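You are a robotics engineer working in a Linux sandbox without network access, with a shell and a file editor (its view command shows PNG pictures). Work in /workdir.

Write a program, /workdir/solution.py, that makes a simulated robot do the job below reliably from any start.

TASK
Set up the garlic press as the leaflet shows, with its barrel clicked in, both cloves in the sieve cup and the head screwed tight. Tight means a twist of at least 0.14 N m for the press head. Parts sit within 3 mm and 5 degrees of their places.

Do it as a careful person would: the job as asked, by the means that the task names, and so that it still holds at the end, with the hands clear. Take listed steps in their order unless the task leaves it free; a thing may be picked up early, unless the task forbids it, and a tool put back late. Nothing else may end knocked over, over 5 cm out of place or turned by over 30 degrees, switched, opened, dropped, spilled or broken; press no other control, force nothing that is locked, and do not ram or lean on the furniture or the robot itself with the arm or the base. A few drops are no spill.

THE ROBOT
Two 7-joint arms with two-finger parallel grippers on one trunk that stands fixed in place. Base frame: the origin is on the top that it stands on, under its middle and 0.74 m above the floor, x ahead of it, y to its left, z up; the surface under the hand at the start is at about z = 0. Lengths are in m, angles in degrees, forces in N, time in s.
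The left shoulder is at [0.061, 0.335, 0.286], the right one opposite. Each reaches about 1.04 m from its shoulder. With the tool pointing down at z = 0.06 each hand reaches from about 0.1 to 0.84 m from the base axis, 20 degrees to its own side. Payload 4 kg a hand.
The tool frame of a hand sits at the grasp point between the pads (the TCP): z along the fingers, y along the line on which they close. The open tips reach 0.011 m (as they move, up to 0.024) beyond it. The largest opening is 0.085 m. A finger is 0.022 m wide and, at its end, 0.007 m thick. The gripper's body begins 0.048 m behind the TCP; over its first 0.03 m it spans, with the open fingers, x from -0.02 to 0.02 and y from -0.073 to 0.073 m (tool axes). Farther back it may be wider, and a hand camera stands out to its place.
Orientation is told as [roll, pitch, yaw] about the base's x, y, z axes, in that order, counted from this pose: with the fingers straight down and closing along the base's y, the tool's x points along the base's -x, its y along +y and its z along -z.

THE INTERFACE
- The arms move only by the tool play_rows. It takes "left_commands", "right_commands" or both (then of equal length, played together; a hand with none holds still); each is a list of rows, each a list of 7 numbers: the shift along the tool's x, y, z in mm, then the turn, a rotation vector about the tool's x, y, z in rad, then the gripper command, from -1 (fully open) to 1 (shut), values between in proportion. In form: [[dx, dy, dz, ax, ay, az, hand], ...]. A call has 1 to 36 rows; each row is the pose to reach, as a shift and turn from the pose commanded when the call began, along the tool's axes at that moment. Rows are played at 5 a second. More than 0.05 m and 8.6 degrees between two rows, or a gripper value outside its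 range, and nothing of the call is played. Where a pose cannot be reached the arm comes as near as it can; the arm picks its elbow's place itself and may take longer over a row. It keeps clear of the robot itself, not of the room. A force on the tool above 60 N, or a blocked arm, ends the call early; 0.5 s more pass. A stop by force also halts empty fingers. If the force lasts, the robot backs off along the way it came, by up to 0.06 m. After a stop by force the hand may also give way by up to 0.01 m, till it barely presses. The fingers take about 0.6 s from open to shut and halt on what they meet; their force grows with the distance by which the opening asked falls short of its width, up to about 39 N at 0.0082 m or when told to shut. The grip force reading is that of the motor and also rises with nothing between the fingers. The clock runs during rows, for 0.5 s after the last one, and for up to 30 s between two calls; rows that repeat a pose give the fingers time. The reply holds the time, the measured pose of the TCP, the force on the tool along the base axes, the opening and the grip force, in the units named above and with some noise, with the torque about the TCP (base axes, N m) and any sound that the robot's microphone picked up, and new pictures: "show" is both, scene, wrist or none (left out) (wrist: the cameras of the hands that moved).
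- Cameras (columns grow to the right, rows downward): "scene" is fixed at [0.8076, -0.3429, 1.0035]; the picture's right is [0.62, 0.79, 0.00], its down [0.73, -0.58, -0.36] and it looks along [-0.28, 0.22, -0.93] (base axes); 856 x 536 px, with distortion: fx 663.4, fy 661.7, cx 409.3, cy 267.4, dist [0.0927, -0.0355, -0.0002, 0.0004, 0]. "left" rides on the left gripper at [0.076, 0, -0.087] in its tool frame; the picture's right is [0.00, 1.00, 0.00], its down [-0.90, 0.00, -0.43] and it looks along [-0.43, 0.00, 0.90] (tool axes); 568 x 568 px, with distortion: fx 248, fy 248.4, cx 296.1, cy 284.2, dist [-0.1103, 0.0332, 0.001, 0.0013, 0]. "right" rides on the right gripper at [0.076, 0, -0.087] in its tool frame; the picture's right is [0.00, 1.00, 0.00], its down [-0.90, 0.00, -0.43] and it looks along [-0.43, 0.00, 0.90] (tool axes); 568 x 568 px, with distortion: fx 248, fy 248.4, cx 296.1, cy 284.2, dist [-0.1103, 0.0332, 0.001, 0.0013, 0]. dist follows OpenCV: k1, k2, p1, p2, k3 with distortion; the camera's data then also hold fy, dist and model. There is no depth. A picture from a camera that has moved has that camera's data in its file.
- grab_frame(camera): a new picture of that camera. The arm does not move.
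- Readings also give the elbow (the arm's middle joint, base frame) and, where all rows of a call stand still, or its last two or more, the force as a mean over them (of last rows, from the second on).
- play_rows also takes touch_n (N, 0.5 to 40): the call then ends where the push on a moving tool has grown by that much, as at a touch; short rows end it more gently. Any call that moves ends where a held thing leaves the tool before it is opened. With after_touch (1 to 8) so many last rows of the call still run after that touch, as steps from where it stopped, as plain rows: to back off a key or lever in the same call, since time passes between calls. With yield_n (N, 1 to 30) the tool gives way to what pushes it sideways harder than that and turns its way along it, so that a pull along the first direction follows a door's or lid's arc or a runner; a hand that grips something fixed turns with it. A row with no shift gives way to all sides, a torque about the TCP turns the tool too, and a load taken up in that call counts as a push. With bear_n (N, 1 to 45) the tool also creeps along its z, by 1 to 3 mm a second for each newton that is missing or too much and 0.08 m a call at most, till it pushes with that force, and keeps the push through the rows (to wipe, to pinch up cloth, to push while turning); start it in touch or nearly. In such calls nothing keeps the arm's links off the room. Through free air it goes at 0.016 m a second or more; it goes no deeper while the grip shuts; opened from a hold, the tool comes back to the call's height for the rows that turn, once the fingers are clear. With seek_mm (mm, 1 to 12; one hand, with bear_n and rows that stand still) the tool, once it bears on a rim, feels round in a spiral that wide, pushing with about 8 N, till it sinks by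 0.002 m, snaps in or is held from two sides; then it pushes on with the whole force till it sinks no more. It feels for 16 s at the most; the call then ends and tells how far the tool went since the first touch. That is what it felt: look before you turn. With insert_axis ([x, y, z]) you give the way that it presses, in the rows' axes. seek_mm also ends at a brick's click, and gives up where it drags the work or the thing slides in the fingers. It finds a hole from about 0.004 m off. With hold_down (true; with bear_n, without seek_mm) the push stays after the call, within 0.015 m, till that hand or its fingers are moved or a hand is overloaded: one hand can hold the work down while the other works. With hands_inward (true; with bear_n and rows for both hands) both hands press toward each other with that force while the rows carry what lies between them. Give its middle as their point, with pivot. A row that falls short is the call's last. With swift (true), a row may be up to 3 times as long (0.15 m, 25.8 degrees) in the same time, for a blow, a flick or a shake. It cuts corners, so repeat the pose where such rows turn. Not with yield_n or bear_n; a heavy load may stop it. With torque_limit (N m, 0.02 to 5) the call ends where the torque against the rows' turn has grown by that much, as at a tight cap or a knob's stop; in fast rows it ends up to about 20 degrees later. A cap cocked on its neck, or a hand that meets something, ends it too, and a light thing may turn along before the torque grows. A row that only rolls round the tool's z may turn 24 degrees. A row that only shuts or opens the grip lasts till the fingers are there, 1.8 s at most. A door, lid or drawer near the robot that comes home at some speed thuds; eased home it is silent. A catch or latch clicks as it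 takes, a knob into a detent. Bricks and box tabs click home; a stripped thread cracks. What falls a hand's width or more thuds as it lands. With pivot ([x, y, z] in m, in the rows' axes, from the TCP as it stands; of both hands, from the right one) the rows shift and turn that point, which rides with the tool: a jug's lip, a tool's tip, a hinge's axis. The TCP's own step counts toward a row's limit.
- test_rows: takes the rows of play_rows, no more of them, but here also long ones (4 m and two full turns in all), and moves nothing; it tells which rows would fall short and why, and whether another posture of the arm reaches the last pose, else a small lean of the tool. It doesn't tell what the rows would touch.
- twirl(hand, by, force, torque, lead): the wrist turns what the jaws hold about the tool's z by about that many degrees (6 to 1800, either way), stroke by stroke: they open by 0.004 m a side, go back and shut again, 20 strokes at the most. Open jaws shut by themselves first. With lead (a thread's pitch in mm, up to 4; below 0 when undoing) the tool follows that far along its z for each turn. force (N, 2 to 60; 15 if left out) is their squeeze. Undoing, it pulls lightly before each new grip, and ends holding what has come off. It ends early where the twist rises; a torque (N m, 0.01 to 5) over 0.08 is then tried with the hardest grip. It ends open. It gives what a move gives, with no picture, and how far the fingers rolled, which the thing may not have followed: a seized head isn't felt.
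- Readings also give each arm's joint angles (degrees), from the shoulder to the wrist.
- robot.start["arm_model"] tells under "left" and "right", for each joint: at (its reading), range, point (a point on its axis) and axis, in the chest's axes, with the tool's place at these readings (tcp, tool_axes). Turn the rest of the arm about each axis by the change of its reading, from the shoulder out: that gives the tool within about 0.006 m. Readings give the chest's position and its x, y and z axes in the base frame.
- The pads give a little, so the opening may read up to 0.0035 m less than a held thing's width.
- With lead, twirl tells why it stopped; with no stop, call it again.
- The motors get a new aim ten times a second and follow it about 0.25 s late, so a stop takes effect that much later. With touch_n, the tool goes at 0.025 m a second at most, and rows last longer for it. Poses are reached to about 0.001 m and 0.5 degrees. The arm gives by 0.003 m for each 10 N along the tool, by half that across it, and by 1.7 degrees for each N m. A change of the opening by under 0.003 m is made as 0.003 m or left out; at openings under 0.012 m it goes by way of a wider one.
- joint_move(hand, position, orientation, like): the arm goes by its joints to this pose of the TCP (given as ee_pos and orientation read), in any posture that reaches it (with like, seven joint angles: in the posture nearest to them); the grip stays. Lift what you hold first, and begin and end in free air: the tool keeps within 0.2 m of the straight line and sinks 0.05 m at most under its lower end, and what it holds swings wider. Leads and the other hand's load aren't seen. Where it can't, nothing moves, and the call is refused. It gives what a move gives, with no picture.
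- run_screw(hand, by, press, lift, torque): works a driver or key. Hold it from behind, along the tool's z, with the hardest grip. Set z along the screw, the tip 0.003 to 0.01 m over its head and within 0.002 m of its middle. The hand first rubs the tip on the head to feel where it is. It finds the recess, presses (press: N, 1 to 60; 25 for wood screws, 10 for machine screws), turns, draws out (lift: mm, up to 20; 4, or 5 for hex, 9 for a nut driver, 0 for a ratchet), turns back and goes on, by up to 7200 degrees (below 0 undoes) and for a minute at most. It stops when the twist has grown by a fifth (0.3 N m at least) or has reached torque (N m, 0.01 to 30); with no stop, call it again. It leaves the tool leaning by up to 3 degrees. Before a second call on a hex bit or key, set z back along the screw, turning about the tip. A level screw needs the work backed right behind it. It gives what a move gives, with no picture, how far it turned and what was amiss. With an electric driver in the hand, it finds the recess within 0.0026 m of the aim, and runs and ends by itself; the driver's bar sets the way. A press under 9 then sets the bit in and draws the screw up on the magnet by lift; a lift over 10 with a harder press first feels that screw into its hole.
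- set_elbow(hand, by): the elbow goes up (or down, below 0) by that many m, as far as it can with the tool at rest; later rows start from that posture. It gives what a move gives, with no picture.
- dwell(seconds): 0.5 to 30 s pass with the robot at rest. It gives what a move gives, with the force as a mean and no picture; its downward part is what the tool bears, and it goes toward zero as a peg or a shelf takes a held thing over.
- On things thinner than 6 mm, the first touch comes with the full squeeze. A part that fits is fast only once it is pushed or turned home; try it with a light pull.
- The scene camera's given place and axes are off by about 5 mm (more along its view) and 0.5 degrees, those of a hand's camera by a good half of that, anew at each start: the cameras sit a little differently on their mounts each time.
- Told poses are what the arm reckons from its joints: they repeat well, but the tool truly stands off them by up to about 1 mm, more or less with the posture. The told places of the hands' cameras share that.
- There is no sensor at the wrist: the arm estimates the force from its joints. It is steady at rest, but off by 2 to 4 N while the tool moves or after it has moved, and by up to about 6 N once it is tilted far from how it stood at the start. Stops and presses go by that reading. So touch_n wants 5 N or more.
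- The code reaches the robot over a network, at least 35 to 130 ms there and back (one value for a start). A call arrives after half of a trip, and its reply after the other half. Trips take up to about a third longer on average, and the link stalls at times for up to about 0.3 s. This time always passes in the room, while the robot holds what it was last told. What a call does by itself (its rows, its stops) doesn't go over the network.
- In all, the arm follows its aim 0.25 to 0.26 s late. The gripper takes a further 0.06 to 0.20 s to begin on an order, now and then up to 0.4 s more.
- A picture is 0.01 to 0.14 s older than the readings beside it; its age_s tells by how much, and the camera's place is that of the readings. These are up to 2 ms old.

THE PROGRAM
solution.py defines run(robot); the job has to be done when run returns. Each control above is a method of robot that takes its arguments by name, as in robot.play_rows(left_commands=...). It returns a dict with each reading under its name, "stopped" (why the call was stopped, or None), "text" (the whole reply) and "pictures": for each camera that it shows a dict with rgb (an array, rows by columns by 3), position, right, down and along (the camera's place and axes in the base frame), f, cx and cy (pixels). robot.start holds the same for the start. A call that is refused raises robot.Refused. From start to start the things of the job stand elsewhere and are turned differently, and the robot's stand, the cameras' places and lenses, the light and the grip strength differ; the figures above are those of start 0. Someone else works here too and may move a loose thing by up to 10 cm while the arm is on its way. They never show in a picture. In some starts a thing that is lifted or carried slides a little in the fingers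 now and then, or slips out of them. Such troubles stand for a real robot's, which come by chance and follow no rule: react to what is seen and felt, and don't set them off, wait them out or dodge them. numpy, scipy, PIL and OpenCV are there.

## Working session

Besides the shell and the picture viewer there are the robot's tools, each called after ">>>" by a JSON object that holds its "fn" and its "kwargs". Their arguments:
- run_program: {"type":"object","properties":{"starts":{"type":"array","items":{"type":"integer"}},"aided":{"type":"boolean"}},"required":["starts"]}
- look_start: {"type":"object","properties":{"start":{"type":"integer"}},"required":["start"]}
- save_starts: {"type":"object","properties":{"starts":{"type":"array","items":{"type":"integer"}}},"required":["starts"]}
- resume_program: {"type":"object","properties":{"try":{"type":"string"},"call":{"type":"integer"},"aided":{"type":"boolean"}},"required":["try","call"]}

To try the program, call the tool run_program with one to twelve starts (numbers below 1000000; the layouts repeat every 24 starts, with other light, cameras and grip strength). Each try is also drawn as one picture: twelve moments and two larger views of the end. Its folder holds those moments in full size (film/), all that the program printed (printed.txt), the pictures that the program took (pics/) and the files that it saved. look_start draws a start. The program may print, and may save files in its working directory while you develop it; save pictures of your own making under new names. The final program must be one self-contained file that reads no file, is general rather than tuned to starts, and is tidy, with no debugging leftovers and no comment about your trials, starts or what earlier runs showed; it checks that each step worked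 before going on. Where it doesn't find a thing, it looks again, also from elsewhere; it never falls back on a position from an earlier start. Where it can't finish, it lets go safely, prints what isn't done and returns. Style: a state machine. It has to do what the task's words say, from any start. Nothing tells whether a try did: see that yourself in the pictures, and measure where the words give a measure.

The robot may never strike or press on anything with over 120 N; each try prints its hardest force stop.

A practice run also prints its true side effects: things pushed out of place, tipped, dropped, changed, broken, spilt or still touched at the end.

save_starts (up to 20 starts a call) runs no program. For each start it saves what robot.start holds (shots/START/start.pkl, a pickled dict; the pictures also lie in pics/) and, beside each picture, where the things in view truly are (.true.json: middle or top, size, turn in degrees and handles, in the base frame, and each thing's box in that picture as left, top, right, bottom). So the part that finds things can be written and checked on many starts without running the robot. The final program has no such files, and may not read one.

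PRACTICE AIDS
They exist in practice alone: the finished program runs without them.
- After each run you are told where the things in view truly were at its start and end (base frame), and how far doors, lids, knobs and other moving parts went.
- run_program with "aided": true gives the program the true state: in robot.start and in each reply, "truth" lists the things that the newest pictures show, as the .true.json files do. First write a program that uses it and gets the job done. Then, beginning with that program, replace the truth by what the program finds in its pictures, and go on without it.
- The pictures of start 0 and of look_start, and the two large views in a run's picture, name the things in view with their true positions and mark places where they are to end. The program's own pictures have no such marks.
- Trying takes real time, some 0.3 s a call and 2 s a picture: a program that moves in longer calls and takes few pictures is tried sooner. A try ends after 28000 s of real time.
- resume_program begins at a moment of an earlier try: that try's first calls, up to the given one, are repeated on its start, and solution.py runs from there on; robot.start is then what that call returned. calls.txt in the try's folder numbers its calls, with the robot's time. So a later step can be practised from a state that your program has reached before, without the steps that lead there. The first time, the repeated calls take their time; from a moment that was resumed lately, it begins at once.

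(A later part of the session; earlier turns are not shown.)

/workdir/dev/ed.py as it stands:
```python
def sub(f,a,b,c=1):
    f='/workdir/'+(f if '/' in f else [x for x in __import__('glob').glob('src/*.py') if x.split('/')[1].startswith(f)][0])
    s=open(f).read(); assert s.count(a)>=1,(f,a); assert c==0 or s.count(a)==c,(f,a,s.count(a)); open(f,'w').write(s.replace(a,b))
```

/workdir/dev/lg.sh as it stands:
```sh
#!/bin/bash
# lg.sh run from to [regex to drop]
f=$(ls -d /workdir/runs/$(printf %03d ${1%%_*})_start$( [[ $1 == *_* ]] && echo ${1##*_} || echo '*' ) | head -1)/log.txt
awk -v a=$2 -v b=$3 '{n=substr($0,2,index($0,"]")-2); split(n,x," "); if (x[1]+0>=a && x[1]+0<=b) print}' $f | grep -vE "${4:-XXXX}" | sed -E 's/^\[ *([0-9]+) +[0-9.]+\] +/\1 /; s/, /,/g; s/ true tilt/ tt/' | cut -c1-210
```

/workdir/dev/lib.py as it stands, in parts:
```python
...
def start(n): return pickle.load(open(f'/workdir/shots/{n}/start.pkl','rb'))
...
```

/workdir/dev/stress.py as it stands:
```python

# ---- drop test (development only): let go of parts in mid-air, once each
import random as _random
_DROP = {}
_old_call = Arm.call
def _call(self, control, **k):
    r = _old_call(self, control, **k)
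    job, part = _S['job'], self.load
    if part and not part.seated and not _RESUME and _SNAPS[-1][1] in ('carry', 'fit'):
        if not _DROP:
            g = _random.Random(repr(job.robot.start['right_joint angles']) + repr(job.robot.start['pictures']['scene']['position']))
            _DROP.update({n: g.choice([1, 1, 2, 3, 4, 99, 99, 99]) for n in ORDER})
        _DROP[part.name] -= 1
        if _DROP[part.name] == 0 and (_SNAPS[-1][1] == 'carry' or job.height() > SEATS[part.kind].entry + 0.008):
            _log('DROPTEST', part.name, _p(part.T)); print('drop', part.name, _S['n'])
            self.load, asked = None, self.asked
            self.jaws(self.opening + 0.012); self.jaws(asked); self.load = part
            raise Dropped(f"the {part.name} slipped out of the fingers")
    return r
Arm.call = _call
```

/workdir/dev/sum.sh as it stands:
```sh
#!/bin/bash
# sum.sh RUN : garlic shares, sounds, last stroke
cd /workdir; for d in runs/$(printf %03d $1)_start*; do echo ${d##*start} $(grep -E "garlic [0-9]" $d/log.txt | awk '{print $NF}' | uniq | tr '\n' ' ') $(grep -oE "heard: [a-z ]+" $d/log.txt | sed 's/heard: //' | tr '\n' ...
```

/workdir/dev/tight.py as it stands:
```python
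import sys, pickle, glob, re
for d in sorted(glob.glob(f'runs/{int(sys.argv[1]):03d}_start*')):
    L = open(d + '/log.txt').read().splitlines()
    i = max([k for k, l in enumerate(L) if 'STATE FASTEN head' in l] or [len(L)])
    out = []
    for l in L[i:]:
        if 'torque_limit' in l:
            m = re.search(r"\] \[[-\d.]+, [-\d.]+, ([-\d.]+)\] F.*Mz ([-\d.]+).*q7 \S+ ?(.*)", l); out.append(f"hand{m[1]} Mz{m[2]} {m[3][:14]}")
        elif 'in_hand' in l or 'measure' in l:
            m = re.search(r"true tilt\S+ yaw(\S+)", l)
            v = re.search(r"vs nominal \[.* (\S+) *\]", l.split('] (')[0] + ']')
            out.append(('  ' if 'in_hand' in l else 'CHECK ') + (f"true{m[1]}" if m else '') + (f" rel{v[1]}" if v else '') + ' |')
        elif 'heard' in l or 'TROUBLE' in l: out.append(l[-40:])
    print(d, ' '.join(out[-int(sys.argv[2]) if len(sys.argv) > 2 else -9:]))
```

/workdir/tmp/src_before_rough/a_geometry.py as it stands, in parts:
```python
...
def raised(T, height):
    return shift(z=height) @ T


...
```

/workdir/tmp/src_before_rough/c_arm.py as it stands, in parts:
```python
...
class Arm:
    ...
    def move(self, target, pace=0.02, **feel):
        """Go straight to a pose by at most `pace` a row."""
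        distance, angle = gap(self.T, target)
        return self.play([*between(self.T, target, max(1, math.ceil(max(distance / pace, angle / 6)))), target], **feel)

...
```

>>> {"fn": "run_program", "kwargs": {"starts": [130,127]}}

```text
start 130: the program ran to its end; ended at 521 s after 276 calls; force stops 0; side effects: none; picture: runs/052_start130/film.png
truly, at the start (base frame, m): press stand middle [0.135, 0.008, 0.044], turned -82.0 degrees; steel catch cup middle [0.283, 0.081, 0.016], turned -130.0 degrees; press yoke middle [0.36, -0.102, 0.005], turned 86.0 degrees; steel sieve cup middle [0.362, -0.329, 0.022], turned 155.0 degrees; plump garlic clove middle [0.216, 0.28, 0.011], turned -65.0 degrees; plump garlic clove middle [0.236, 0.248, 0.011], turned -49.0 degrees; brass barrel middle [0.286, -0.239, 0.029], turned -99.0 degrees; press head middle [0.075, -0.149, 0.027], turned 66.0 degrees; leaflet middle [0.548, 0.005, 0.133], turned -85.0 degrees; white saucer middle [0.227, 0.262, 0.008], turned -58.0 degrees
truly, at the end (base frame, m): press stand middle [0.135, 0.008, 0.044], turned -82.0 degrees; press yoke middle [0.135, 0.008, 0.075], turned 98.0 degrees; brass barrel middle [0.135, 0.008, 0.087], turned -24.0 degrees; press head middle [0.135, 0.008, 0.14], turned -81.0 degrees
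184:approach: the head doesn't stay put
The garlic press is set up.
calls 276 robot 521s cpu 104s wall 590s

start 127: the program ran to its end; ended at 466 s after 252 calls; force stops 0; side effects: none; picture: runs/052_start127/film.png
truly, at the start (base frame, m): press stand middle [0.219, 0.022, 0.044], turned 13.0 degrees; steel catch cup middle [0.364, 0.113, 0.016], turned -87.0 degrees; press yoke middle [0.472, -0.241, 0.005], turned -80.0 degrees; plump garlic clove middle [0.217, 0.242, 0.011], turned -113.0 degrees; plump garlic clove middle [0.206, 0.206, 0.011], turned -97.0 degrees; brass barrel middle [0.088, -0.108, 0.029], turned 113.0 degrees; press head middle [0.234, -0.136, 0.027], turned 107.0 degrees; leaflet middle [0.553, 0.112, 0.133], turned -99.0 degrees; white saucer middle [0.211, 0.222, 0.008], turned -106.0 degrees
truly, at the end (base frame, m): press stand middle [0.219, 0.022, 0.044], turned 13.0 degrees; steel catch cup middle [0.219, 0.022, 0.031], turned -120.0 degrees; press yoke middle [0.219, 0.022, 0.075], turned -168.0 degrees; brass barrel middle [0.219, 0.022, 0.087], turned -170.0 degrees; press head middle [0.219, 0.022, 0.14], turned 11.0 degrees
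The garlic press is set up.
calls 252 robot 466s cpu 101s wall 539s
```

```bash
cd /workdir; dev/sum.sh 52; grep -n -A16 "STATE FASTEN barrel" runs/052_start130/log.txt | cut -c1-230 | head -24; cat > solution.py <<'EOF'
def run(robot):
    print(robot.start["text"][:900])
EOF
```

```text
127 0.201 0.494 snap hand0.0 Mz0.51 rel-11.1 | CHECK |
130 0.215 0.495 snap hand84.9 Mz0.19 rel-13.3 | CHECK |
183:[ 90  171.7] STATE FASTEN barrel
184-[ 91  173.5]     play_ l 6 {'bear_n': 32} [135.5, 8.2, 106.7] [0.0, 0.4, 176.5] F [2.8, 6.8, 30.3] Mz -0.07 w 0.0464 40.2 q7 -75.3 
185-[ 92  175.3]     play_ l 6 {'bear_n': 45} [135.9, 8.3, 105.7] [0.0, 0.3, 176.5] F [1.9, 9.0, 42.8] Mz -0.1 w 0.0464 40.4 q7 -75.0  heard: snap
186-[ 92  175.3] STATE RELEASE barrel
187-[ 93  177.2]     play_ l 3  [135.9, 8.5, 105.7] [0.0, 0.2, 176.5] F [0.6, -0.4, 0.8] Mz -0.17 w 0.0632 0.0 q7 -74.9 
188-[ 94  178.7]     play_ l 4  [134.8, 9.0, 148.9] [0.0, 0.3, 176.5] F [1.1, 0.7, 0.5] Mz 0.11 w 0.0632 0.0 q7 -74.7 
189-[ 94  178.7] STATE CHECK barrel
190-[ 95  180.2]     play_ l 3  [134.8, 9.0, 148.8] [0.0, 0.3, 176.5] F [1.0, 0.6, 0.6] Mz 0.11 w 0.0852 0.1 q7 -74.7 
191-[ 96  181.8]     joint l 0  [121.6, 8.2, 201.2] [0.0, -10.1, 179.9] F [0.9, 1.5, -0.3] Mz -0.02 w 0.0852 0.0 q7 -64.5 
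192-[ 97  181.8]    pic left
193-[ 97  181.8]       follow stand True m0.71 s1.00 M6.8 (135.4,8.3,0.0) lean0.0 yaw97.2 d1.2 
194-[ 97  181.8]       measure barrel ['m0.78 s1.00 M10.6 (0.4,-0.3,0.0) lean0.0 yaw0.0'] 
195-[ 97  181.8] STATE NEXT barrel
196-[ 97  181.8] STATE INSPECT sieve cup
197-[ 98  185.2]     joint l 0  [311.4, -280.1, 133.9] [-0.3, 19.8, 134.9] F [-1.0, 0.0, -0.2] Mz 0.08 w 0.0852 0.0 q7 -35.8 
198-[ 99  185.2]    pic left
199-[ 99  185.2]       follow stand None m0.00 s0.00 M0.0 (135.4,8.3,0.0) lean0.0 yaw97.2 d1.2 
```

>>> {"fn": "resume_program", "kwargs": {"try": "051_start130", "call": 97}}

```text
start 130: the program ran to its end; ended at 186 s after 0 calls; force stops 1, the hardest at 62 N; side effects: press barrel is still touched; picture: runs/053_start130/film.png
truly, at the start (base frame, m): press stand middle [0.135, 0.008, 0.044], turned -82.0 degrees; steel catch cup middle [0.283, 0.081, 0.016], turned -130.0 degrees; press yoke middle [0.36, -0.102, 0.005], turned 86.0 degrees; steel sieve cup middle [0.362, -0.329, 0.022], turned 155.0 degrees; plump garlic clove middle [0.216, 0.28, 0.011], turned -65.0 degrees; plump garlic clove middle [0.236, 0.248, 0.011], turned -49.0 degrees; brass barrel middle [0.286, -0.239, 0.029], turned -99.0 degrees; press head middle [0.075, -0.149, 0.027], turned 66.0 degrees; leaflet middle [0.548, 0.005, 0.133], turned -85.0 degrees; white saucer middle [0.227, 0.262, 0.008], turned -58.0 degrees
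truly, at the end (base frame, m): press stand middle [0.135, 0.008, 0.044], turned -82.0 degrees; steel catch cup middle [0.135, 0.008, 0.031], turned -167.0 degrees; press yoke middle [0.135, 0.008, 0.075], turned 98.0 degrees; steel sieve cup middle [0.362, -0.329, 0.022], turned 155.0 degrees; plump garlic clove middle [0.216, 0.28, 0.011], turned -65.0 degrees; plump garlic clove middle [0.236, 0.248, 0.011], turned -49.0 degrees; brass barrel middle [0.135, 0.008, 0.087], turned -140.0 degrees; press head middle [0.075, -0.149, 0.027], turned 66.0 degrees; white saucer middle [0.227, 0.262, 0.008], turned -58.0 degrees; leaflet middle [0.548, 0.005, 0.133], turned -85.0 degrees
t: 186.5
left_ee_pos: [0.135, 0.0082, 0.1058]
left_orientation: [0.0, -0.1, 24.4]
left_force: [-1.5, 1.3, 1.5]
left_moment: [0.05, -0.15, -0.03]
left_gripper_width: 0.0468
left_gripper_force: 41.5
left_joint angles: [77.9, 21.7, 1.5, 124.6, -0.9, 33.7, 79.9]
left_elbow: [0.098, 0.1789, 0.6769]
right_ee_pos: [0.298, -0.3287, 0.6038]
right_orientation: [11.7, -16.0, -36.7]
right_force: [0.4, 1.0, -0.3]
right_moment: [-0.03, 0.2, -0.01]
right_gripper_width: 0.0852
right_gripper_force: 0.0
right_joint angles: [0.9, -14.8, 0.5, 64.7, 0.2, 110.3, 144.7]
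right_elbow: [-0.047, -0.337, 0.6928]
left joints allow a turn about the tool's z of: [170.0, -280.0]
chest position: [0.0001, -0.0, 0.2858]
chest axes: [[1.0, 0.0, 0.0], [0.0, 1.0, 0.0], [0.0, 0.0, 1.0]]
heard: snap
stops so far: 1, the hardest at 62 N
stopped in row 10 (left hand): the force on the tool passed its limit at 62 N (the readings
```

```bash
cd /workdir; cat runs/053_start130/printed.txt | tail -3; grep -h -B3 -A2 "touch_n': 40" runs/*/log.txt | cut -c1-260 | head -30; echo; for f in runs/0[345]*/log.txt; do grep -h "heard: snap" $f | grep -oE "\{[^}]*\}" | head -1; done | sort | uniq -c; grep -h "'bear_n': 45" runs/0[345]*/log.txt | cut -c1-200 | awk '{print $0}' | head -20
```

```text
heard: snap
stops so far: 1, the hardest at 62 N
stopped in row 10 (left hand): the force on the tool passed its limit at 62 N (the readings 
[154  327.7] STATE FASTEN barrel
[155  329.5]     play_ l 6 {'bear_n': 32} [290.2, 30.2, 114.1] [0.3, 0.2, -169.8] F [-5.1, 4.9, 30.1] Mz 0.05 w 0.0472 36.6 q7 -67.5 
[156  331.3]     play_ l 6 {'bear_n': 45} [290.3, 30.2, 114.0] [0.3, 0.1, -170.0] F [-6.8, 8.0, 43.7] Mz -0.1 w 0.0472 37.1 q7 -67.1 
[157  332.8]     play_ l 9 {'touch_n': 40} [290.5, 30.3, 113.7] [0.4, 0.0, -170.3] F [0.0, -1.2, 0.4] Mz 0.02 w 0.0472 37.2 q7 -66.7 stopped in row 5 (left hand): the force on the tool passed i
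[157  332.8] TROUBLE fasten Trouble('the left arm stopped short: stopped in row 5 (left hand): the force on the tool passed its limit at 65 N (the readings are from after the stop); the commanded pose is now the measured one')
[157  332.8] STATE RECOVER barrel

     30 {'bear_n': 32}
     31 {'bear_n': 45}
[ 97  221.9]     play_ l 6 {'bear_n': 45} [316.8, 52.4, 105.5] [0.0, 0.0, 176.5] F [-4.9, 8.6, 44.5] Mz 0.22 w 0.0472 42.0 q7 -50.5  heard: snap
[ 93  183.1]     play_ l 6 {'bear_n': 45} [196.0, -43.4, 105.8] [0.0, 0.3, 118.5] F [-1.2, 11.6, 43.7] Mz -0.06 w 0.0471 50.9 q7 -0.9  heard: snap
[103  222.3]     play_ l 6 {'bear_n': 45} [220.3, 25.7, 106.0] [-0.1, 6.6, -133.7] F [-3.0, 5.9, 42.0] Mz 0.04 w 0.0472 37.3 q7 -121.1  heard: snap
[157  394.8]     play_ r 6 {'bear_n': 45} [484.4, -92.1, 105.8] [0.0, 0.1, -80.2] F [-11.9, -7.3, 42.7] Mz 0.13 w 0.0464 44.7 q7 75.2  heard: snap
[ 93  171.9]     play_ l 6 {'bear_n': 45} [196.3, -43.4, 105.8] [0.0, 0.0, 118.7] F [0.8, 10.7, 43.4] Mz -0.05 w 0.0468 50.5 q7 -1.0  heard: snap
[ 98  193.1]     play_ l 6 {'bear_n': 45} [295.3, 99.7, 105.8] [0.0, 0.6, -178.4] F [-5.5, 8.8, 43.6] Mz 0.16 w 0.0472 42.0 q7 -52.5  heard: snap
[ 89  172.5]     play_ r 6 {'bear_n': 45} [521.5, -35.9, 105.7] [0.0, 0.3, -130.1] F [-15.2, -8.4, 43.0] Mz -0.05 w 0.0468 40.0 q7 10.5  heard: snap
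[156  331.3]     play_ l 6 {'bear_n': 45} [290.3, 30.2, 114.0] [0.3, 0.1, -170.0] F [-6.8, 8.0, 43.7] Mz -0.1 w 0.0472 37.1 q7 -67.1 
[173  357.0]     play_ l 6 {'bear_n': 45} [290.4, 30.3, 105.2] [0.0, 0.1, 130.2] F [-6.7, 6.8, 44.0] Mz 0.11 w 0.0472 36.7 q7 -3.1  heard: snap
[ 86  159.9]     play_ r 6 {'bear_n': 45} [453.7, -215.3, 106.3] [0.0, 0.3, -157.4] F [-9.2, -0.1, 42.1] Mz 0.02 w 0.0465 35.5 q7 11.7  heard: snap
[126  235.0]     play_ l 6 {'bear_n': 45} [228.0, 7.2, 106.6] [0.0, 5.4, 167.3] F [-5.9, 11.9, 41.2] Mz 0.05 w 0.0472 43.8 q7 -67.5  heard: snap
[ 89  199.0]     play_ r 6 {'bear_n': 45} [700.2, -90.0, 105.8] [0.0, 0.7, -148.4] F [-17.8, -6.9, 41.7] Mz -0.19 w 0.0469 40.2 q7 9.2  heard: snap
[ 89  173.3]     play_ r 6 {'bear_n': 45} [510.3, -80.9, 105.4] [0.1, 0.5, -146.1] F [-8.6, -5.6, 43.1] Mz -0.16 w 0.0468 37.1 q7 -0.9  heard: snap
[ 89  177.2]     play_ r 6 {'bear_n': 45} [508.1, -171.0, 105.2] [-0.1, 0.2, -160.4] F [-10.2, -4.1, 44.7] Mz 0.64 w 0.0468 40.5 q7 10.1  heard: snap
[126  268.3]     play_ r 6 {'bear_n': 45} [600.3, -176.4, 105.4] [0.0, 0.4, -138.3] F [-11.9, -4.1, 41.5] Mz 0.61 w 0.0468 45.9 q7 27.3  heard: snap
[103  202.5]     play_ r 6 {'bear_n': 45} [455.1, -179.3, 104.5] [0.2, -0.1, 143.1] F [-8.4, -4.9, 43.6] Mz 0.05 w 0.0467 40.1 q7 -59.0  heard: snap
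[175  334.0]     play_ r 6 {'bear_n': 45} [528.6, -7.7, 105.8] [0.1, 0.2, -91.5] F [-14.0, -8.4, 46.1] Mz 0.07 w 0.0468 47.4 q7 53.2  heard: snap
[164  312.8]     play_ l 6 {'bear_n': 45} [259.2, 55.2, 105.7] [0.0, -0.1, 138.7] F [-5.6, 6.0, 44.1] Mz 0.34 w 0.0464 43.1 q7 -18.8  heard: snap
[125  228.4]     play_ r 6 {'bear_n': 45} [455.1, -179.1, 104.6] [0.2, 0.3, 142.2] F [-11.2, -4.1, 44.2] Mz -0.01 w 0.0467 39.6 q7 -58.1  heard: snap
[100  190.2]     play_ r 6 {'bear_n': 45} [226.6, 91.1, 105.7] [0.1, 0.0, -58.3] F [-4.9, -9.6, 42.6] Mz 0.56 w 0.0468 50.2 q7 52.8  heard: snap
```

```bash
cd /workdir; cat > solution.py <<'EOF'
def run(robot):
    def show(what, r):
        print(what, r["left_ee_pos"], r["left_force"], r["left_gripper_width"], r["stopped"], [l for l in r["text"].splitlines() if "heard" in l])
    show("start", robot.start)
    for i in range(3):
        r = robot.play_rows(left_commands=[[0, 0, z, 0, 0, 0, 1] for z in (0.85, 1.7, 1.7)])
        show("step", r)
        if "snap" in r["text"]:
            break
    show("open", robot.play_rows(left_commands=[[0, 0, 0, 0, 0, 0, 1 - 2 * 63 / 85]] * 3))
    show("back", robot.play_rows(left_commands=[[0, 0, -z, 0, 0, 0, 1 - 2 * 63 / 85] for z in (20, 40, 60, 60)]))
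EOF
```

```text
(no output)
```

>>> {"fn": "resume_program", "kwargs": {"try": "051_start130", "call": 96}}

```text
start 130: the program ran to its end; ended at 190 s after 4 calls; force stops 0; side effects: none; picture: runs/054_start130/film.png
truly, at the start (base frame, m): press stand middle [0.135, 0.008, 0.044], turned -82.0 degrees; steel catch cup middle [0.283, 0.081, 0.016], turned -130.0 degrees; press yoke middle [0.36, -0.102, 0.005], turned 86.0 degrees; steel sieve cup middle [0.362, -0.329, 0.022], turned 155.0 degrees; plump garlic clove middle [0.216, 0.28, 0.011], turned -65.0 degrees; plump garlic clove middle [0.236, 0.248, 0.011], turned -49.0 degrees; brass barrel middle [0.286, -0.239, 0.029], turned -99.0 degrees; press head middle [0.075, -0.149, 0.027], turned 66.0 degrees; leaflet middle [0.548, 0.005, 0.133], turned -85.0 degrees; white saucer middle [0.227, 0.262, 0.008], turned -58.0 degrees
truly, at the end (base frame, m): press stand middle [0.135, 0.008, 0.044], turned -82.0 degrees; steel catch cup middle [0.135, 0.008, 0.031], turned -167.0 degrees; press yoke middle [0.135, 0.008, 0.075], turned 98.0 degrees; steel sieve cup middle [0.362, -0.329, 0.022], turned 155.0 degrees; plump garlic clove middle [0.216, 0.28, 0.011], turned -65.0 degrees; plump garlic clove middle [0.236, 0.248, 0.011], turned -49.0 degrees; brass barrel middle [0.135, 0.008, 0.087], turned -140.0 degrees; press head middle [0.075, -0.149, 0.027], turned 66.0 degrees; white saucer middle [0.227, 0.262, 0.008], turned -58.0 degrees; leaflet middle [0.548, 0.005, 0.133], turned -85.0 degrees
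start [0.135, 0.0082, 0.1067] [-3.5, 10.0, 43.3] 0.0468 None []
step [0.135, 0.0082, 0.1066] [-3.4, 10.7, 46.0] 0.0468 None []
step [0.1352, 0.0081, 0.1055] [-3.5, 11.9, 48.4] 0.0468 None ['heard: snap']
open [0.1353, 0.0082, 0.1056] [1.0, 0.0, 0.9] 0.0632 None []
back [0.1356, 0.0083, 0.1475] [1.5, 0.3, -0.1] 0.0632 None []
```

```bash
cd /workdir; cat > /tmp/e.py <<'EOF'
import sys; sys.path.insert(0,'dev')
from ed import sub
sub('h','''        if not self.clicked:
            arm.move(raised(arm.T, -0.015), pace=0.001, touch_n=40)
''','''        for _ in range(4):      # the push is still on, and each step adds a few newtons to it
            if not self.clicked:
                arm.move(raised(arm.T, -0.002), pace=0.001)
''')
EOF
python /tmp/e.py; dev/lg.sh 52_130 168 200 'stand' | cut -c1-190
```

```text
168 play_ l 3  [150.9,10.0,148.6] [-0.2,-29.7,-172.5] F [0.3,1.9,1.0] Mz 0.1 w 0.0236 0.0 q7 -39.3 
169 play_ l 4  [180.1,13.6,201.3] [-0.2,-29.7,-172.5] F [0.5,1.4,-0.3] Mz -0.06 w 0.0236 0.0 q7 -41.6 
169 STATE CHECK second clove
170 play_ l 3  [180.0,13.5,201.2] [-0.2,-29.7,-172.5] F [0.7,1.3,-0.3] Mz -0.07 w 0.0852 0.1 q7 -41.6 
171 joint l 0  [113.1,44.3,176.4] [0.0,5.2,120.0] F [0.8,-0.4,0.1] Mz -0.07 w 0.0852 0.0 q7 -23.6 
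172 pic left
172 garlic 0.495
172 garlic 0.495
172 STATE NEXT second clove
172 STATE INSPECT head
173 joint l 0  [61.5,-109.9,153.1] [-0.3,4.9,104.7] F [1.4,0.2,1.6] Mz -0.16 w 0.0852 0.0 q7 -17.8 
174 pic left
174 search head m0.66 s1.00 M3.3 (100.2,-172.8,27.0) lean90.0 yaw135.6
174 STATE PLAN head
174 plan left w25 a75 tilt15 c2.8+3.7 STAGE (187.8,-195.5,7.0) lean15.0 yaw-150.0
174 STATE APPROACH head
175 joint l 0  [59.6,-132.8,129.9] [-0.1,-14.8,-44.4] F [2.4,0.1,0.2] Mz -0.16 w 0.0852 0.0 q7 107.0 
176 play_ l 3  [59.6,-132.8,130.0] [-0.1,-14.8,-44.3] F [2.4,0.2,0.1] Mz -0.18 w 0.0416 0.1 q7 107.0 
177 play_ l 2  [59.5,-133.3,129.3] [-0.1,-15.3,-44.3] F [1.7,1.1,-0.3] Mz -0.33 w 0.0416 0.0 q7 106.1 
178 pic left
178 follow head True m0.62 s1.00 M3.1 (100.2,-173.3,27.0) lean90.0 yaw136.1 d1.2 
179 play_ l 4  [69.0,-142.3,81.1] [0.3,-15.0,-44.3] F [1.5,2.6,0.1] Mz -0.25 w 0.0416 0.0 q7 104.9 
180 pic left
180 follow head True m0.61 s0.89 M2.7 (99.2,-175.0,27.0) lean90.0 yaw134.4 d1.1 
181 play_ l 2  [68.4,-144.3,81.1] [0.0,-14.9,-45.4] F [0.8,1.8,-0.5] Mz -0.24 w 0.0416 0.1 q7 106.0 
182 pic left
182 follow head True m0.65 s0.88 M3.0 (100.2,-173.4,27.0) lean90.0 yaw135.9 d1.1 
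183 play_ l 2  [68.9,-143.0,81.1] [0.0,-15.0,-44.1] F [0.4,1.3,-0.3] Mz -0.22 w 0.0416 0.0 q7 104.7 
184 pic left
184 follow head True m0.59 s0.86 M2.4 (100.5,-175.4,27.0) lean90.0 yaw134.9 d1.1 
184 TROUBLE approach Trouble("the head doesn't stay put")
184 STATE RECOVER head
185 play_ l 3  [63.3,-137.3,110.2] [0.0,-14.9,-44.0] F [-0.8,0.3,-1.1] Mz -0.24 w 0.0416 0.0 q7 105.8 
186 play_ l 3  [57.8,-132.1,139.9] [0.0,-15.0,-44.1] F [-0.5,0.7,-2.0] Mz -0.15 w 0.0416 0.1 q7 107.0 
187 play_ l 3  [52.3,-127.4,168.5] [-0.1,-15.0,-44.0] F [0.4,0.0,-0.8] Mz -0.03 w 0.0416 0.1 q7 109.0 
188 play_ l 3  [52.3,-127.4,168.3] [-0.1,-15.0,-44.0] F [0.5,-0.1,-0.8] Mz -0.03 w 0.0852 0.0 q7 109.0 
188 STATE NEXT head
188 STATE INSPECT head
189 joint l 0  [114.5,-140.4,152.9] [0.3,4.9,14.9] F [-0.1,0.6,-0.3] Mz -0.13 w 0.0852 0.0 q7 87.5 
190 pic left
190 search head m0.55 s1.00 M2.3 (101.1,-173.9,27.0) lean90.0 yaw135.9
190 STATE PLAN head
190 plan left w25 a75 tilt15 c3.1+4.6 STAGE (187.8,-195.5,7.0) lean15.0 yaw-150.0
190 STATE APPROACH head
191 joint l 0  [60.3,-134.3,129.4] [0.0,15.0,135.8] F [0.5,0.1,-0.5] Mz -0.19 w 0.0852 0.1 q7 -73.3 
192 play_ l 3  [60.3,-134.3,129.3] [-0.1,15.0,135.8] F [0.6,-0.1,-0.2] Mz -0.19 w 0.0416 0.0 q7 -73.3 
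193 play_ l 2  [60.3,-134.4,129.3] [0.0,15.0,135.8] F [0.7,-0.1,-0.2] Mz -0.18 w 0.0416 0.0 q7 -73.3 
194 pic left
194 follow head True m0.66 s1.00 M3.5 (99.8,-173.0,27.0) lean90.0 yaw135.7 d0.8 
195 play_ l 4  [68.5,-142.5,81.5] [-0.1,15.0,135.8] F [2.1,1.4,1.2] Mz -0.13 w 0.0416 0.2 q7 -75.9 
196 pic left
196 follow head True m0.71 s1.00 M4.7 (100.4,-173.2,27.0) lean90.0 yaw135.6 d0.6 
196 STATE GRASP head
197 play_ l 2  [71.3,-144.5,69.4] [-0.1,15.0,135.8] F [1.3,0.4,1.8] Mz -0.02 w 0.0416 0.0 q7 -76.3 
198 play_ l 3 {'touch_n': 9} [76.6,-150.4,43.5] [0.3,15.0,135.6] F [1.1,0.6,0.8] Mz -0.08 w 0.0416 0.0 q7 -76.9 
199 play_ l 3  [76.5,-150.4,43.7] [0.3,15.0,135.6] F [0.8,0.5,1.1] Mz -0.04 w 0.026 41.8 q7 -76.9 
200 play_ l 4  [76.3,-149.6,78.2] [0.3,14.9,135.6] F [1.1,0.3,-2.5] Mz -0.11 w 0.026 41.4 q7 -74.1 
200 STATE CARRY head
```

```bash
cd /workdir; python dev/build.py
```

```text
2295 lines
```

>>> {"fn": "run_program", "kwargs": {"starts": [132,133,134,135]}}

```text
start 132: the program ran to its end; ended at 510 s after 277 calls; force stops 0; side effects: none; picture: runs/055_start132/film.png
truly, at the start (base frame, m): press stand middle [0.295, 0.099, 0.044], turned 94.0 degrees; steel catch cup middle [0.235, -0.056, 0.016], turned -139.0 degrees; press yoke middle [0.363, -0.117, 0.005], turned -73.0 degrees; steel sieve cup middle [0.062, -0.091, 0.022], turned -148.0 degrees; plump garlic clove middle [0.273, 0.303, 0.011], turned -72.0 degrees; plump garlic clove middle [0.289, 0.269, 0.011], turned -56.0 degrees; brass barrel middle [0.227, -0.31, 0.029], turned -50.0 degrees; press head middle [0.012, -0.199, 0.027], turned -173.0 degrees; leaflet middle [0.573, 0.028, 0.133], turned -78.0 degrees; white saucer middle [0.281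, 0.285, 0.008], turned -64.0 degrees
truly, at the end (base frame, m): press stand middle [0.295, 0.099, 0.044], turned 94.0 degrees; steel catch cup middle [0.296, 0.099, 0.031], turned -120.0 degrees; press yoke middle [0.295, 0.099, 0.075], turned -86.0 degrees; brass barrel middle [0.295, 0.099, 0.087], turned -88.0 degrees; press head middle [0.295, 0.099, 0.14], turned 94.0 degrees
The garlic press is set up.
calls 277 robot 510s cpu 112s wall 627s

start 133: the program ran to its end; ended at 477 s after 268 calls; force stops 0; side effects: none; picture: runs/055_start133/film.png
truly, at the start (base frame, m): press stand middle [0.531, -0.232, 0.044], turned 9.0 degrees; steel catch cup middle [0.473, -0.106, 0.016], turned -79.0 degrees; press yoke middle [0.749, -0.098, 0.005], turned 33.0 degrees; steel sieve cup middle [0.705, -0.233, 0.022], turned 144.0 degrees; plump garlic clove middle [0.258, -0.142, 0.011], turned 27.0 degrees; plump garlic clove middle [0.289, -0.121, 0.011], turned 43.0 degrees; brass barrel middle [0.731, -0.317, 0.029], turned 161.0 degrees; press head middle [0.915, -0.098, 0.027], turned 65.0 degrees; white saucer middle [0.275, -0.131, 0.008], turned 35.0 degrees; leaflet middle [0.6, 0.194, 0.133], turned -10.0 degrees
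truly, at the end (base frame, m): press stand middle [0.531, -0.232, 0.044], turned 9.0 degrees; steel catch cup middle [0.531, -0.232, 0.031], turned -101.0 degrees; press yoke middle [0.532, -0.232, 0.075], turned 8.0 degrees; plump garlic clove middle [0.527, -0.234, 0.07], turned 17.0 degrees; plump garlic clove middle [0.541, -0.229, 0.07], turned 46.0 degrees; brass barrel middle [0.532, -0.231, 0.087], turned -173.0 degrees; press head middle [0.532, -0.231, 0.14], turned 7.0 degrees
128:grasp: the first clove slipped out of the fingers
The garlic press is set up.
calls 268 robot 477s cpu 105s wall 618s

start 134: the program ran to its end; ended at 488 s after 248 calls; force stops 0; side effects: none; picture: runs/055_start134/film.png
truly, at the start (base frame, m): press stand middle [0.7, -0.09, 0.044], turned -76.0 degrees; steel catch cup middle [0.411, -0.194, 0.016], turned 95.0 degrees; press yoke middle [0.456, -0.083, 0.005], turned 167.0 degrees; steel sieve cup middle [0.825, -0.195, 0.022], turned 35.0 degrees; plump garlic clove middle [0.251, -0.101, 0.011], turned -6.0 degrees; plump garlic clove middle [0.289, -0.1, 0.011], turned 10.0 degrees; brass barrel middle [0.496, -0.257, 0.029], turned 0.0 degrees; press head middle [0.784, -0.278, 0.027], turned -145.0 degrees; leaflet middle [0.663, 0.204, 0.133], turned 12.0 degrees; white saucer middle [0.272, -0.101, 0.008], turned 2.0 degrees
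truly, at the end (base frame, m): press stand middle [0.7, -0.09, 0.044], turned -76.0 degrees; steel catch cup middle [0.7, -0.09, 0.031], turned 63.0 degrees; press yoke middle [0.7, -0.09, 0.075], turned 104.0 degrees; plump garlic clove middle [0.701, -0.092, 0.07], turned -115.0 degrees; brass barrel middle [0.7, -0.09, 0.087], turned 42.0 degrees; press head middle [0.7, -0.09, 0.14], turned 102.0 degrees
The garlic press is set up.
calls 248 robot 488s cpu 93s wall 595s

start 135: the program ran to its end; ended at 412 s after 237 calls; force stops 0; side effects: none; picture: runs/055_start135/film.png
truly, at the start (base frame, m): press stand middle [0.431, -0.162, 0.044], turned -96.0 degrees; steel catch cup middle [0.557, -0.065, 0.016], turned -16.0 degrees; press yoke middle [0.696, -0.074, 0.005], turned -162.0 degrees; steel sieve cup middle [0.633, -0.18, 0.022], turned -102.0 degrees; plump garlic clove middle [0.262, -0.108, 0.011], turned -1.0 degrees; plump garlic clove middle [0.3, -0.104, 0.011], turned 15.0 degrees; brass barrel middle [0.77, -0.311, 0.029], turned 179.0 degrees; press head middle [0.719, -0.214, 0.027], turned 65.0 degrees; leaflet middle [0.588, 0.213, 0.133], turned -5.0 degrees; white saucer middle [0.282, -0.106, 0.008], turned 6.0 degrees
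truly, at the end (base frame, m): press stand middle [0.431, -0.162, 0.044], turned -96.0 degrees; steel catch cup middle [0.431, -0.162, 0.031], turned -52.0 degrees; press yoke middle [0.431, -0.162, 0.075], turned -96.0 degrees; steel sieve cup middle [0.43, -0.162, 0.083], turned -93.0 degrees; plump garlic clove middle [0.428, -0.157, 0.07], turned -29.0 degrees; plump garlic clove middle [0.437, -0.169, 0.07], turned -21.0 degrees; brass barrel middle [0.431, -0.162, 0.087], turned -158.0 degrees; press head middle [0.431, -0.162, 0.14], turned -96.0 degrees
The garlic press is set up.
calls 237 robot 412s cpu 92s wall 525s
```

>>> {"fn": "run_program", "kwargs": {"starts": [136,137,138,139]}}

```text
start 136: the program ran to its end; ended at 509 s after 269 calls; force stops 0; side effects: none; picture: runs/056_start136/film.png
truly, at the start (base frame, m): press stand middle [0.509, -0.082, 0.044], turned 166.0 degrees; steel catch cup middle [0.374, 0.109, 0.016], turned -28.0 degrees; press yoke middle [0.718, -0.179, 0.005], turned -59.0 degrees; steel sieve cup middle [0.903, -0.106, 0.022], turned 81.0 degrees; plump garlic clove middle [0.244, -0.172, 0.011], turned 27.0 degrees; plump garlic clove middle [0.276, -0.15, 0.011], turned 43.0 degrees; brass barrel middle [0.584, -0.228, 0.029], turned 6.0 degrees; press head middle [0.87, -0.245, 0.027], turned 142.0 degrees; leaflet middle [0.668, 0.187, 0.133], turned -15.0 degrees; white saucer middle [0.262, -0.16, 0.008], turned 35.0 degrees
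truly, at the end (base frame, m): press stand middle [0.509, -0.082, 0.044], turned 166.0 degrees; steel catch cup middle [0.509, -0.082, 0.031], turned -27.0 degrees; press yoke middle [0.509, -0.082, 0.075], turned -14.0 degrees; brass barrel middle [0.509, -0.082, 0.087], turned -16.0 degrees; press head middle [0.509, -0.082, 0.14], turned 167.0 degrees
The garlic press is set up.
calls 269 robot 509s cpu 94s wall 591s

start 137: the program ran to its end; ended at 473 s after 261 calls; force stops 0; side effects: none; picture: runs/056_start137/film.png
truly, at the start (base frame, m): press stand middle [0.521, -0.037, 0.044], turned 6.0 degrees; steel catch cup middle [0.394, -0.17, 0.016], turned 122.0 degrees; press yoke middle [0.76, -0.328, 0.005], turned 179.0 degrees; steel sieve cup middle [0.833, -0.014, 0.022], turned 94.0 degrees; plump garlic clove middle [0.322, -0.057, 0.011], turned -4.0 degrees; plump garlic clove middle [0.36, -0.055, 0.011], turned 12.0 degrees; brass barrel middle [0.568, -0.231, 0.029], turned 123.0 degrees; press head middle [0.697, -0.13, 0.027], turned 70.0 degrees; leaflet middle [0.442, 0.173, 0.133], turned -2.0 degrees; white saucer middle [0.343, -0.057, 0.008], turned 3.0 degrees
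truly, at the end (base frame, m): press stand middle [0.521, -0.037, 0.044], turned 6.0 degrees; steel catch cup middle [0.521, -0.037, 0.031], turned 158.0 degrees; press yoke middle [0.52, -0.037, 0.075], turned -174.0 degrees; steel sieve cup middle [0.521, -0.036, 0.083], turned 123.0 degrees; plump garlic clove middle [0.513, -0.028, 0.074], turned -82.0 degrees; plump garlic clove middle [0.524, -0.035, 0.07], turned -44.0 degrees; brass barrel middle [0.52, -0.037, 0.087], turned -176.0 degrees; press head middle [0.52, -0.037, 0.14], turned 4.0 degrees
52:grasp: the yoke slipped out of the fingers
The garlic press is set up.
calls 261 robot 473s cpu 114s wall 600s

start 138: the program ran to its end; ended at 532 s after 289 calls; force stops 0; side effects: none; picture: runs/056_start138/film.png
truly, at the start (base frame, m): press stand middle [0.599, -0.177, 0.044], turned 6.0 degrees; steel catch cup middle [0.492, -0.058, 0.016], turned -139.0 degrees; press yoke middle [0.662, 0.01, 0.005], turned 168.0 degrees; steel sieve cup middle [0.873, -0.221, 0.022], turned 61.0 degrees; plump garlic clove middle [0.305, -0.218, 0.011], turned -46.0 degrees; plump garlic clove middle [0.335, -0.241, 0.011], turned -30.0 degrees; brass barrel middle [0.496, 0.032, 0.029], turned -19.0 degrees; press head middle [0.781, -0.315, 0.027], turned 75.0 degrees; leaflet middle [0.569, 0.215, 0.133], turned -5.0 degrees; white saucer middle [0.321, -0.231, 0.008], turned -38.0 degrees
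truly, at the end (base frame, m): press stand middle [0.599, -0.177, 0.044], turned 6.0 degrees; steel catch cup middle [0.599, -0.177, 0.031], turned -103.0 degrees; press yoke middle [0.599, -0.178, 0.075], turned -174.0 degrees; steel sieve cup middle [0.6, -0.178, 0.083], turned 94.0 degrees; plump garlic clove middle [0.381, -0.216, 0.006], turned -126.0 degrees; plump garlic clove middle [0.602, -0.185, 0.07], turned 5.0 degrees; brass barrel middle [0.599, -0.178, 0.087], turned 7.0 degrees; press head middle [0.781, -0.315, 0.027], turned 75.0 degrees
156:carry: the second clove slipped out of the fingers
177:grasp: there is no clove between the fingers
198:grasp: there is no clove between the fingers
209:approach: the second clove or a neighbour has moved
220:approach: the second clove or a neighbour has moved
227:plan: there is no way to take the second clove
236:approach: the second clove or a neighbour has moved
257:grasp: there is no clove between the fingers
280:grasp: there is no clove between the fingers
285:plan: there is no way to take the second clove
288:plan: there is no way to take the second clove
Not done: the second clove is not in place; the head is not in place; the head is not tight. Last trouble: there is no way to take the second clove
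calls 289 robot 532s cpu 147s wall 546s

start 139: the program ran to its end; ended at 604 s after 288 calls; force stops 0; side effects: none; picture: runs/056_start139/film.png
truly, at the start (base frame, m): press stand middle [0.621, -0.218, 0.044], turned -165.0 degrees; steel catch cup middle [0.228, 0.011, 0.016], turned -71.0 degrees; press yoke middle [0.929, -0.102, 0.005], turned 162.0 degrees; steel sieve cup middle [0.683, -0.031, 0.022], turned 35.0 degrees; plump garlic clove middle [0.363, -0.203, 0.011], turned -22.0 degrees; plump garlic clove middle [0.399, -0.214, 0.011], turned -6.0 degrees; brass barrel middle [0.401, -0.079, 0.029], turned -131.0 degrees; press head middle [0.777, -0.128, 0.027], turned -30.0 degrees; white saucer middle [0.382, -0.209, 0.008], turned -15.0 degrees; leaflet middle [0.625, 0.206, 0.133], turned -10.0 degrees
truly, at the end (base frame, m): press stand middle [0.621, -0.218, 0.044], turned -165.0 degrees; press yoke middle [0.621, -0.218, 0.075], turned -166.0 degrees; steel sieve cup middle [0.622, -0.218, 0.083], turned 15.0 degrees; brass barrel middle [0.621, -0.218, 0.087], turned -108.0 degrees; press head middle [0.621, -0.218, 0.14], turned -167.0 degrees
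34:fit: the catch cup slipped out of the fingers
208:carry: a move of the right arm was refused: it found no way there; nothing moved
The garlic press is set up.
calls 287 robot 604s cpu 140s wall 733s
```

```bash
cd /workdir; dev/lg.sh 56_138 146 200 'stand|pic |follow (catch|head|saucer|leaf)|STATE (NEXT|RECOVER|APPROACH)' | cut -c1-200
```

```text
146 play_ r 3  [334.2,-203.4,119.1] [0.0,-15.1,-157.3] F [0.6,-1.4,0.6] Mz -0.14 w 0.024 0.1 q7 -0.9 
147 play_ r 2  [334.2,-203.7,120.2] [0.0,-15.1,-156.8] F [0.0,-1.3,1.3] Mz -0.11 w 0.024 0.0 q7 -0.7 
148 follow second clove True m0.78 s1.00 M2.3 (304.9,-217.3,11.2) lean0.0 yaw-138.1 d1.1 
149 play_ r 4  [321.8,-209.3,70.8] [-0.2,-15.0,-158.2] F [0.3,-0.2,-0.9] Mz -0.09 w 0.024 0.0 q7 -1.1 
150 follow second clove True m0.82 s1.00 M2.5 (304.9,-217.2,11.2) lean0.0 yaw-139.5 d0.9 
150 STATE GRASP second clove
151 play_ r 2  [320.7,-210.2,59.4] [0.2,-14.6,-159.3] F [0.7,-0.3,0.6] Mz 0.11 w 0.024 0.1 q7 -1.9 
152 play_ r 3 {'touch_n': 9} [312.6,-212.7,32.5] [0.0,-15.0,-159.6] F [0.3,-1.6,0.9] Mz 0.0 w 0.024 0.0 q7 -1.7 
153 play_ r 3  [312.7,-212.7,32.5] [0.0,-15.0,-159.6] F [0.1,-1.9,0.8] Mz 0.0 w 0.0168 0.1 q7 -1.7 
154 play_ r 3  [312.6,-212.7,32.6] [0.0,-15.0,-159.6] F [0.2,-2.0,1.4] Mz -0.01 w 0.0151 3.5 q7 -1.7 
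155 play_ r 4  [312.4,-213.2,67.8] [0.0,-14.9,-159.6] F [-0.4,0.1,0.1] Mz 0.01 w 0.0151 3.2 q7 -2.0 
155 STATE CARRY second clove
156 joint r 0  [434.9,-179.5,101.6] [-0.4,-15.2,-160.8] F [-0.3,-0.4,0.9] Mz 0.05 w 0.0112 0.0 q7 -0.8 stopped (right hand): the held thing left the tool; the comm
156 TROUBLE carry Dropped('the second clove slipped out of the fingers')
157 play_ r 3  [434.3,-179.8,100.4] [-0.4,-15.1,-160.8] F [-0.5,-1.0,0.8] Mz 0.07 w 0.0852 0.1 q7 -0.8 
157 STATE SEARCH second clove
158 joint r 0  [401.2,-196.7,237.6] [0.1,4.9,-150.0] F [-0.1,0.8,0.1] Mz -0.11 w 0.0852 0.1 q7 9.2 
159 search second clove m0.80 s1.00 M3.2 (384.2,-219.1,7.0) lean30.0 yaw149.2
159 STATE INSPECT second clove
160 joint r 0  [375.2,-222.7,134.5] [0.2,-9.9,-150.1] F [1.1,-0.5,1.1] Mz 0.03 w 0.0852 0.1 q7 7.3 
161 search second clove m0.65 s1.00 M1.8 (384.0,-220.1,7.0) lean30.0 yaw152.8
161 STATE PLAN second clove
161 plan right w14 a45 tilt19 c6.2+1.9 SEAT (599.4,-176.1,122.0) lean0.0 yaw96.5
162 joint r 0  [420.3,-207.4,119.7] [10.2,-16.2,167.4] F [-0.1,-1.8,0.3] Mz -0.09 w 0.0852 0.1 q7 -30.1 
163 play_ r 3  [420.4,-207.6,119.7] [10.1,-16.2,167.4] F [-0.2,-1.7,0.3] Mz -0.08 w 0.0236 0.1 q7 -30.1 
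164 play_ r 2  [420.4,-207.6,119.7] [10.1,-16.2,167.4] F [-0.2,-1.8,0.3] Mz -0.1 w 0.0236 0.1 q7 -30.1 
165 follow second clove True m0.56 s1.00 M1.4 (384.1,-220.0,7.0) lean30.0 yaw154.3 d1.1 
166 play_ r 4  [403.6,-212.8,71.7] [10.7,-16.5,168.7] F [-1.2,-0.6,0.4] Mz 0.08 w 0.0236 0.1 q7 -29.8 
167 follow second clove True m0.47 s1.00 M1.1 (384.8,-221.3,7.0) lean30.0 yaw159.9 d1.0 
167 STATE GRASP second clove
168 play_ r 2  [401.6,-213.3,61.6] [10.2,-16.3,174.6] F [0.8,0.0,0.9] Mz 0.0 w 0.0236 0.0 q7 -26.8 
169 play_ r 3 {'touch_n': 9} [392.8,-218.6,34.1] [10.3,-16.4,174.5] F [0.6,-0.1,1.6] Mz 0.13 w 0.0236 0.1 q7 -26.9 
170 play_ r 3  [392.9,-218.5,34.1] [10.3,-16.4,174.5] F [1.0,0.2,1.3] Mz 0.12 w 0.0175 0.1 q7 -26.9 
171 play_ r 3  [392.8,-218.5,34.1] [10.3,-16.4,174.5] F [0.8,0.3,1.4] Mz 0.14 w 0.0137 0.0 q7 -26.9 
172 play_ r 3  [392.8,-218.5,34.0] [10.3,-16.4,174.5] F [0.8,0.5,1.3] Mz 0.13 w 0.0168 0.0 q7 -26.9 
173 play_ r 3  [392.8,-218.5,34.0] [10.3,-16.4,174.5] F [0.7,0.5,1.5] Mz 0.15 w 0.0127 0.0 q7 -26.9 
174 play_ r 3  [392.8,-218.5,34.0] [10.3,-16.4,174.5] F [0.8,0.3,1.4] Mz 0.13 w 0.0156 0.2 q7 -26.9 
175 play_ r 3  [392.8,-218.5,33.9] [10.3,-16.4,174.5] F [1.0,-0.2,1.6] Mz 0.12 w 0.0115 0.2 q7 -26.9 
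176 play_ r 3  [392.7,-218.5,33.9] [10.3,-16.4,174.5] F [0.9,-0.2,1.7] Mz 0.12 w 0.0149 0.0 q7 -26.9 
177 play_ r 3  [392.7,-218.5,33.9] [10.3,-16.4,174.5] F [0.8,-0.1,1.6] Mz 0.12 w 0.0108 0.1 q7 -26.9 
177 TROUBLE grasp Trouble('there is no clove between the fingers')
178 play_ r 3  [401.7,-213.3,62.9] [10.2,-16.2,174.6] F [-1.6,-0.5,-0.2] Mz 0.01 w 0.0108 0.1 q7 -26.8 
179 play_ r 3  [410.6,-209.3,91.1] [10.2,-16.2,174.5] F [-0.3,-0.3,-0.7] Mz -0.02 w 0.0108 0.1 q7 -26.6 
180 play_ r 3  [410.2,-209.2,90.8] [10.2,-16.2,174.5] F [-0.4,-0.3,0.4] Mz 0.04 w 0.0852 0.1 q7 -26.6 
180 STATE INSPECT second clove
181 joint r 0  [377.0,-227.0,134.8] [-0.2,-9.8,-135.1] F [-0.2,-0.1,-0.2] Mz -0.11 w 0.0852 0.0 q7 19.4 
182 search second clove m0.66 s1.00 M1.7 (383.0,-220.3,7.0) lean30.0 yaw156.7
182 STATE PLAN second clove
182 plan right w14 a45 tilt19 c8.3+1.9 SEAT (599.4,-176.1,122.0) lean0.0 yaw96.5
183 joint r 0  [417.9,-205.0,119.4] [10.2,-16.4,171.4] F [0.6,-0.5,-0.3] Mz -0.06 w 0.0852 0.0 q7 -27.5 
184 play_ r 3  [417.8,-205.0,119.5] [10.2,-16.4,171.4] F [0.5,-0.7,-0.2] Mz -0.06 w 0.0232 0.0 q7 -27.4 
185 play_ r 2  [418.2,-205.4,119.4] [10.3,-16.1,171.0] F [-0.1,0.3,-0.7] Mz -0.14 w 0.0232 0.1 q7 -27.9 
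186 follow second clove True m0.49 s1.00 M1.1 (382.9,-220.0,7.0) lean30.0 yaw155.9 d1.1 
187 play_ r 4  [403.7,-212.6,72.3] [10.4,-16.3,170.5] F [-1.4,0.3,0.7] Mz -0.01 w 0.0232 0.0 q7 -28.1 
188 follow second clove True m0.46 s1.00 M1.0 (383.7,-221.0,7.0) lean30.0 yaw158.3 d1.0 
188 STATE GRASP second clove
189 play_ r 2  [399.9,-213.3,61.1] [10.4,-16.3,173.2] F [-0.5,-1.7,-0.2] Mz -0.08 w 0.0232 0.0 q7 -26.9 
190 play_ r 3 {'touch_n': 9} [392.0,-218.6,34.5] [9.9,-16.2,172.8] F [1.6,-1.9,1.3] Mz -0.13 w 0.0232 0.0 q7 -26.7 
191 play_ r 3  [392.4,-217.9,34.4] [9.9,-16.2,172.8] F [-0.7,-1.7,0.9] Mz -0.03 w 0.0173 0.0 q7 -26.7 
192 play_ r 3  [392.4,-217.9,34.4] [9.9,-16.2,172.8] F [-0.7,-1.5,0.8] Mz -0.04 w 0.0132 0.1 q7 -26.7 
193 play_ r 3  [392.4,-217.9,34.3] [9.9,-16.2,172.8] F [-0.7,-1.6,0.9] Mz -0.04 w 0.0163 0.0 q7 -26.7 
194 play_ r 3  [392.3,-217.9,34.3] [9.9,-16.2,172.8] F [-0.7,-1.7,0.9] Mz -0.04 w 0.0132 0.0 q7 -26.7 
195 play_ r 3  [392.3,-217.9,34.3] [9.9,-16.2,172.8] F [-0.5,-1.9,1.0] Mz -0.05 w 0.0163 0.0 q7 -26.7 
196 play_ r 3  [392.3,-217.9,34.2] [9.9,-16.2,172.8] F [-0.7,-1.9,0.7] Mz -0.05 w 0.0124 0.0 q7 -26.7 
197 play_ r 3  [392.3,-217.9,34.2] [9.9,-16.2,172.8] F [-0.8,-2.0,1.1] Mz -0.05 w 0.0151 0.2 q7 -26.7 
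198 play_ r 3  [392.3,-217.8,34.1] [9.9,-16.2,172.8] F [-0.7,-1.9,0.8] Mz -0.05 w 0.0112 0.1 q7 -26.7 
198 TROUBLE grasp Trouble('there is no clove between the fingers')
199 play_ r 3  [401.3,-214.2,63.0] [9.9,-16.2,172.8] F [0.6,-0.5,0.0] Mz -0.08 w 0.0112 0.3 q7 -26.6 
200 play_ r 3  [410.3,-209.8,91.0] [9.9,-16.2,172.8] F [1.4,-0.5,-0.9] Mz -0.17 w 0.0112 0.2 q7 -26.5 
```

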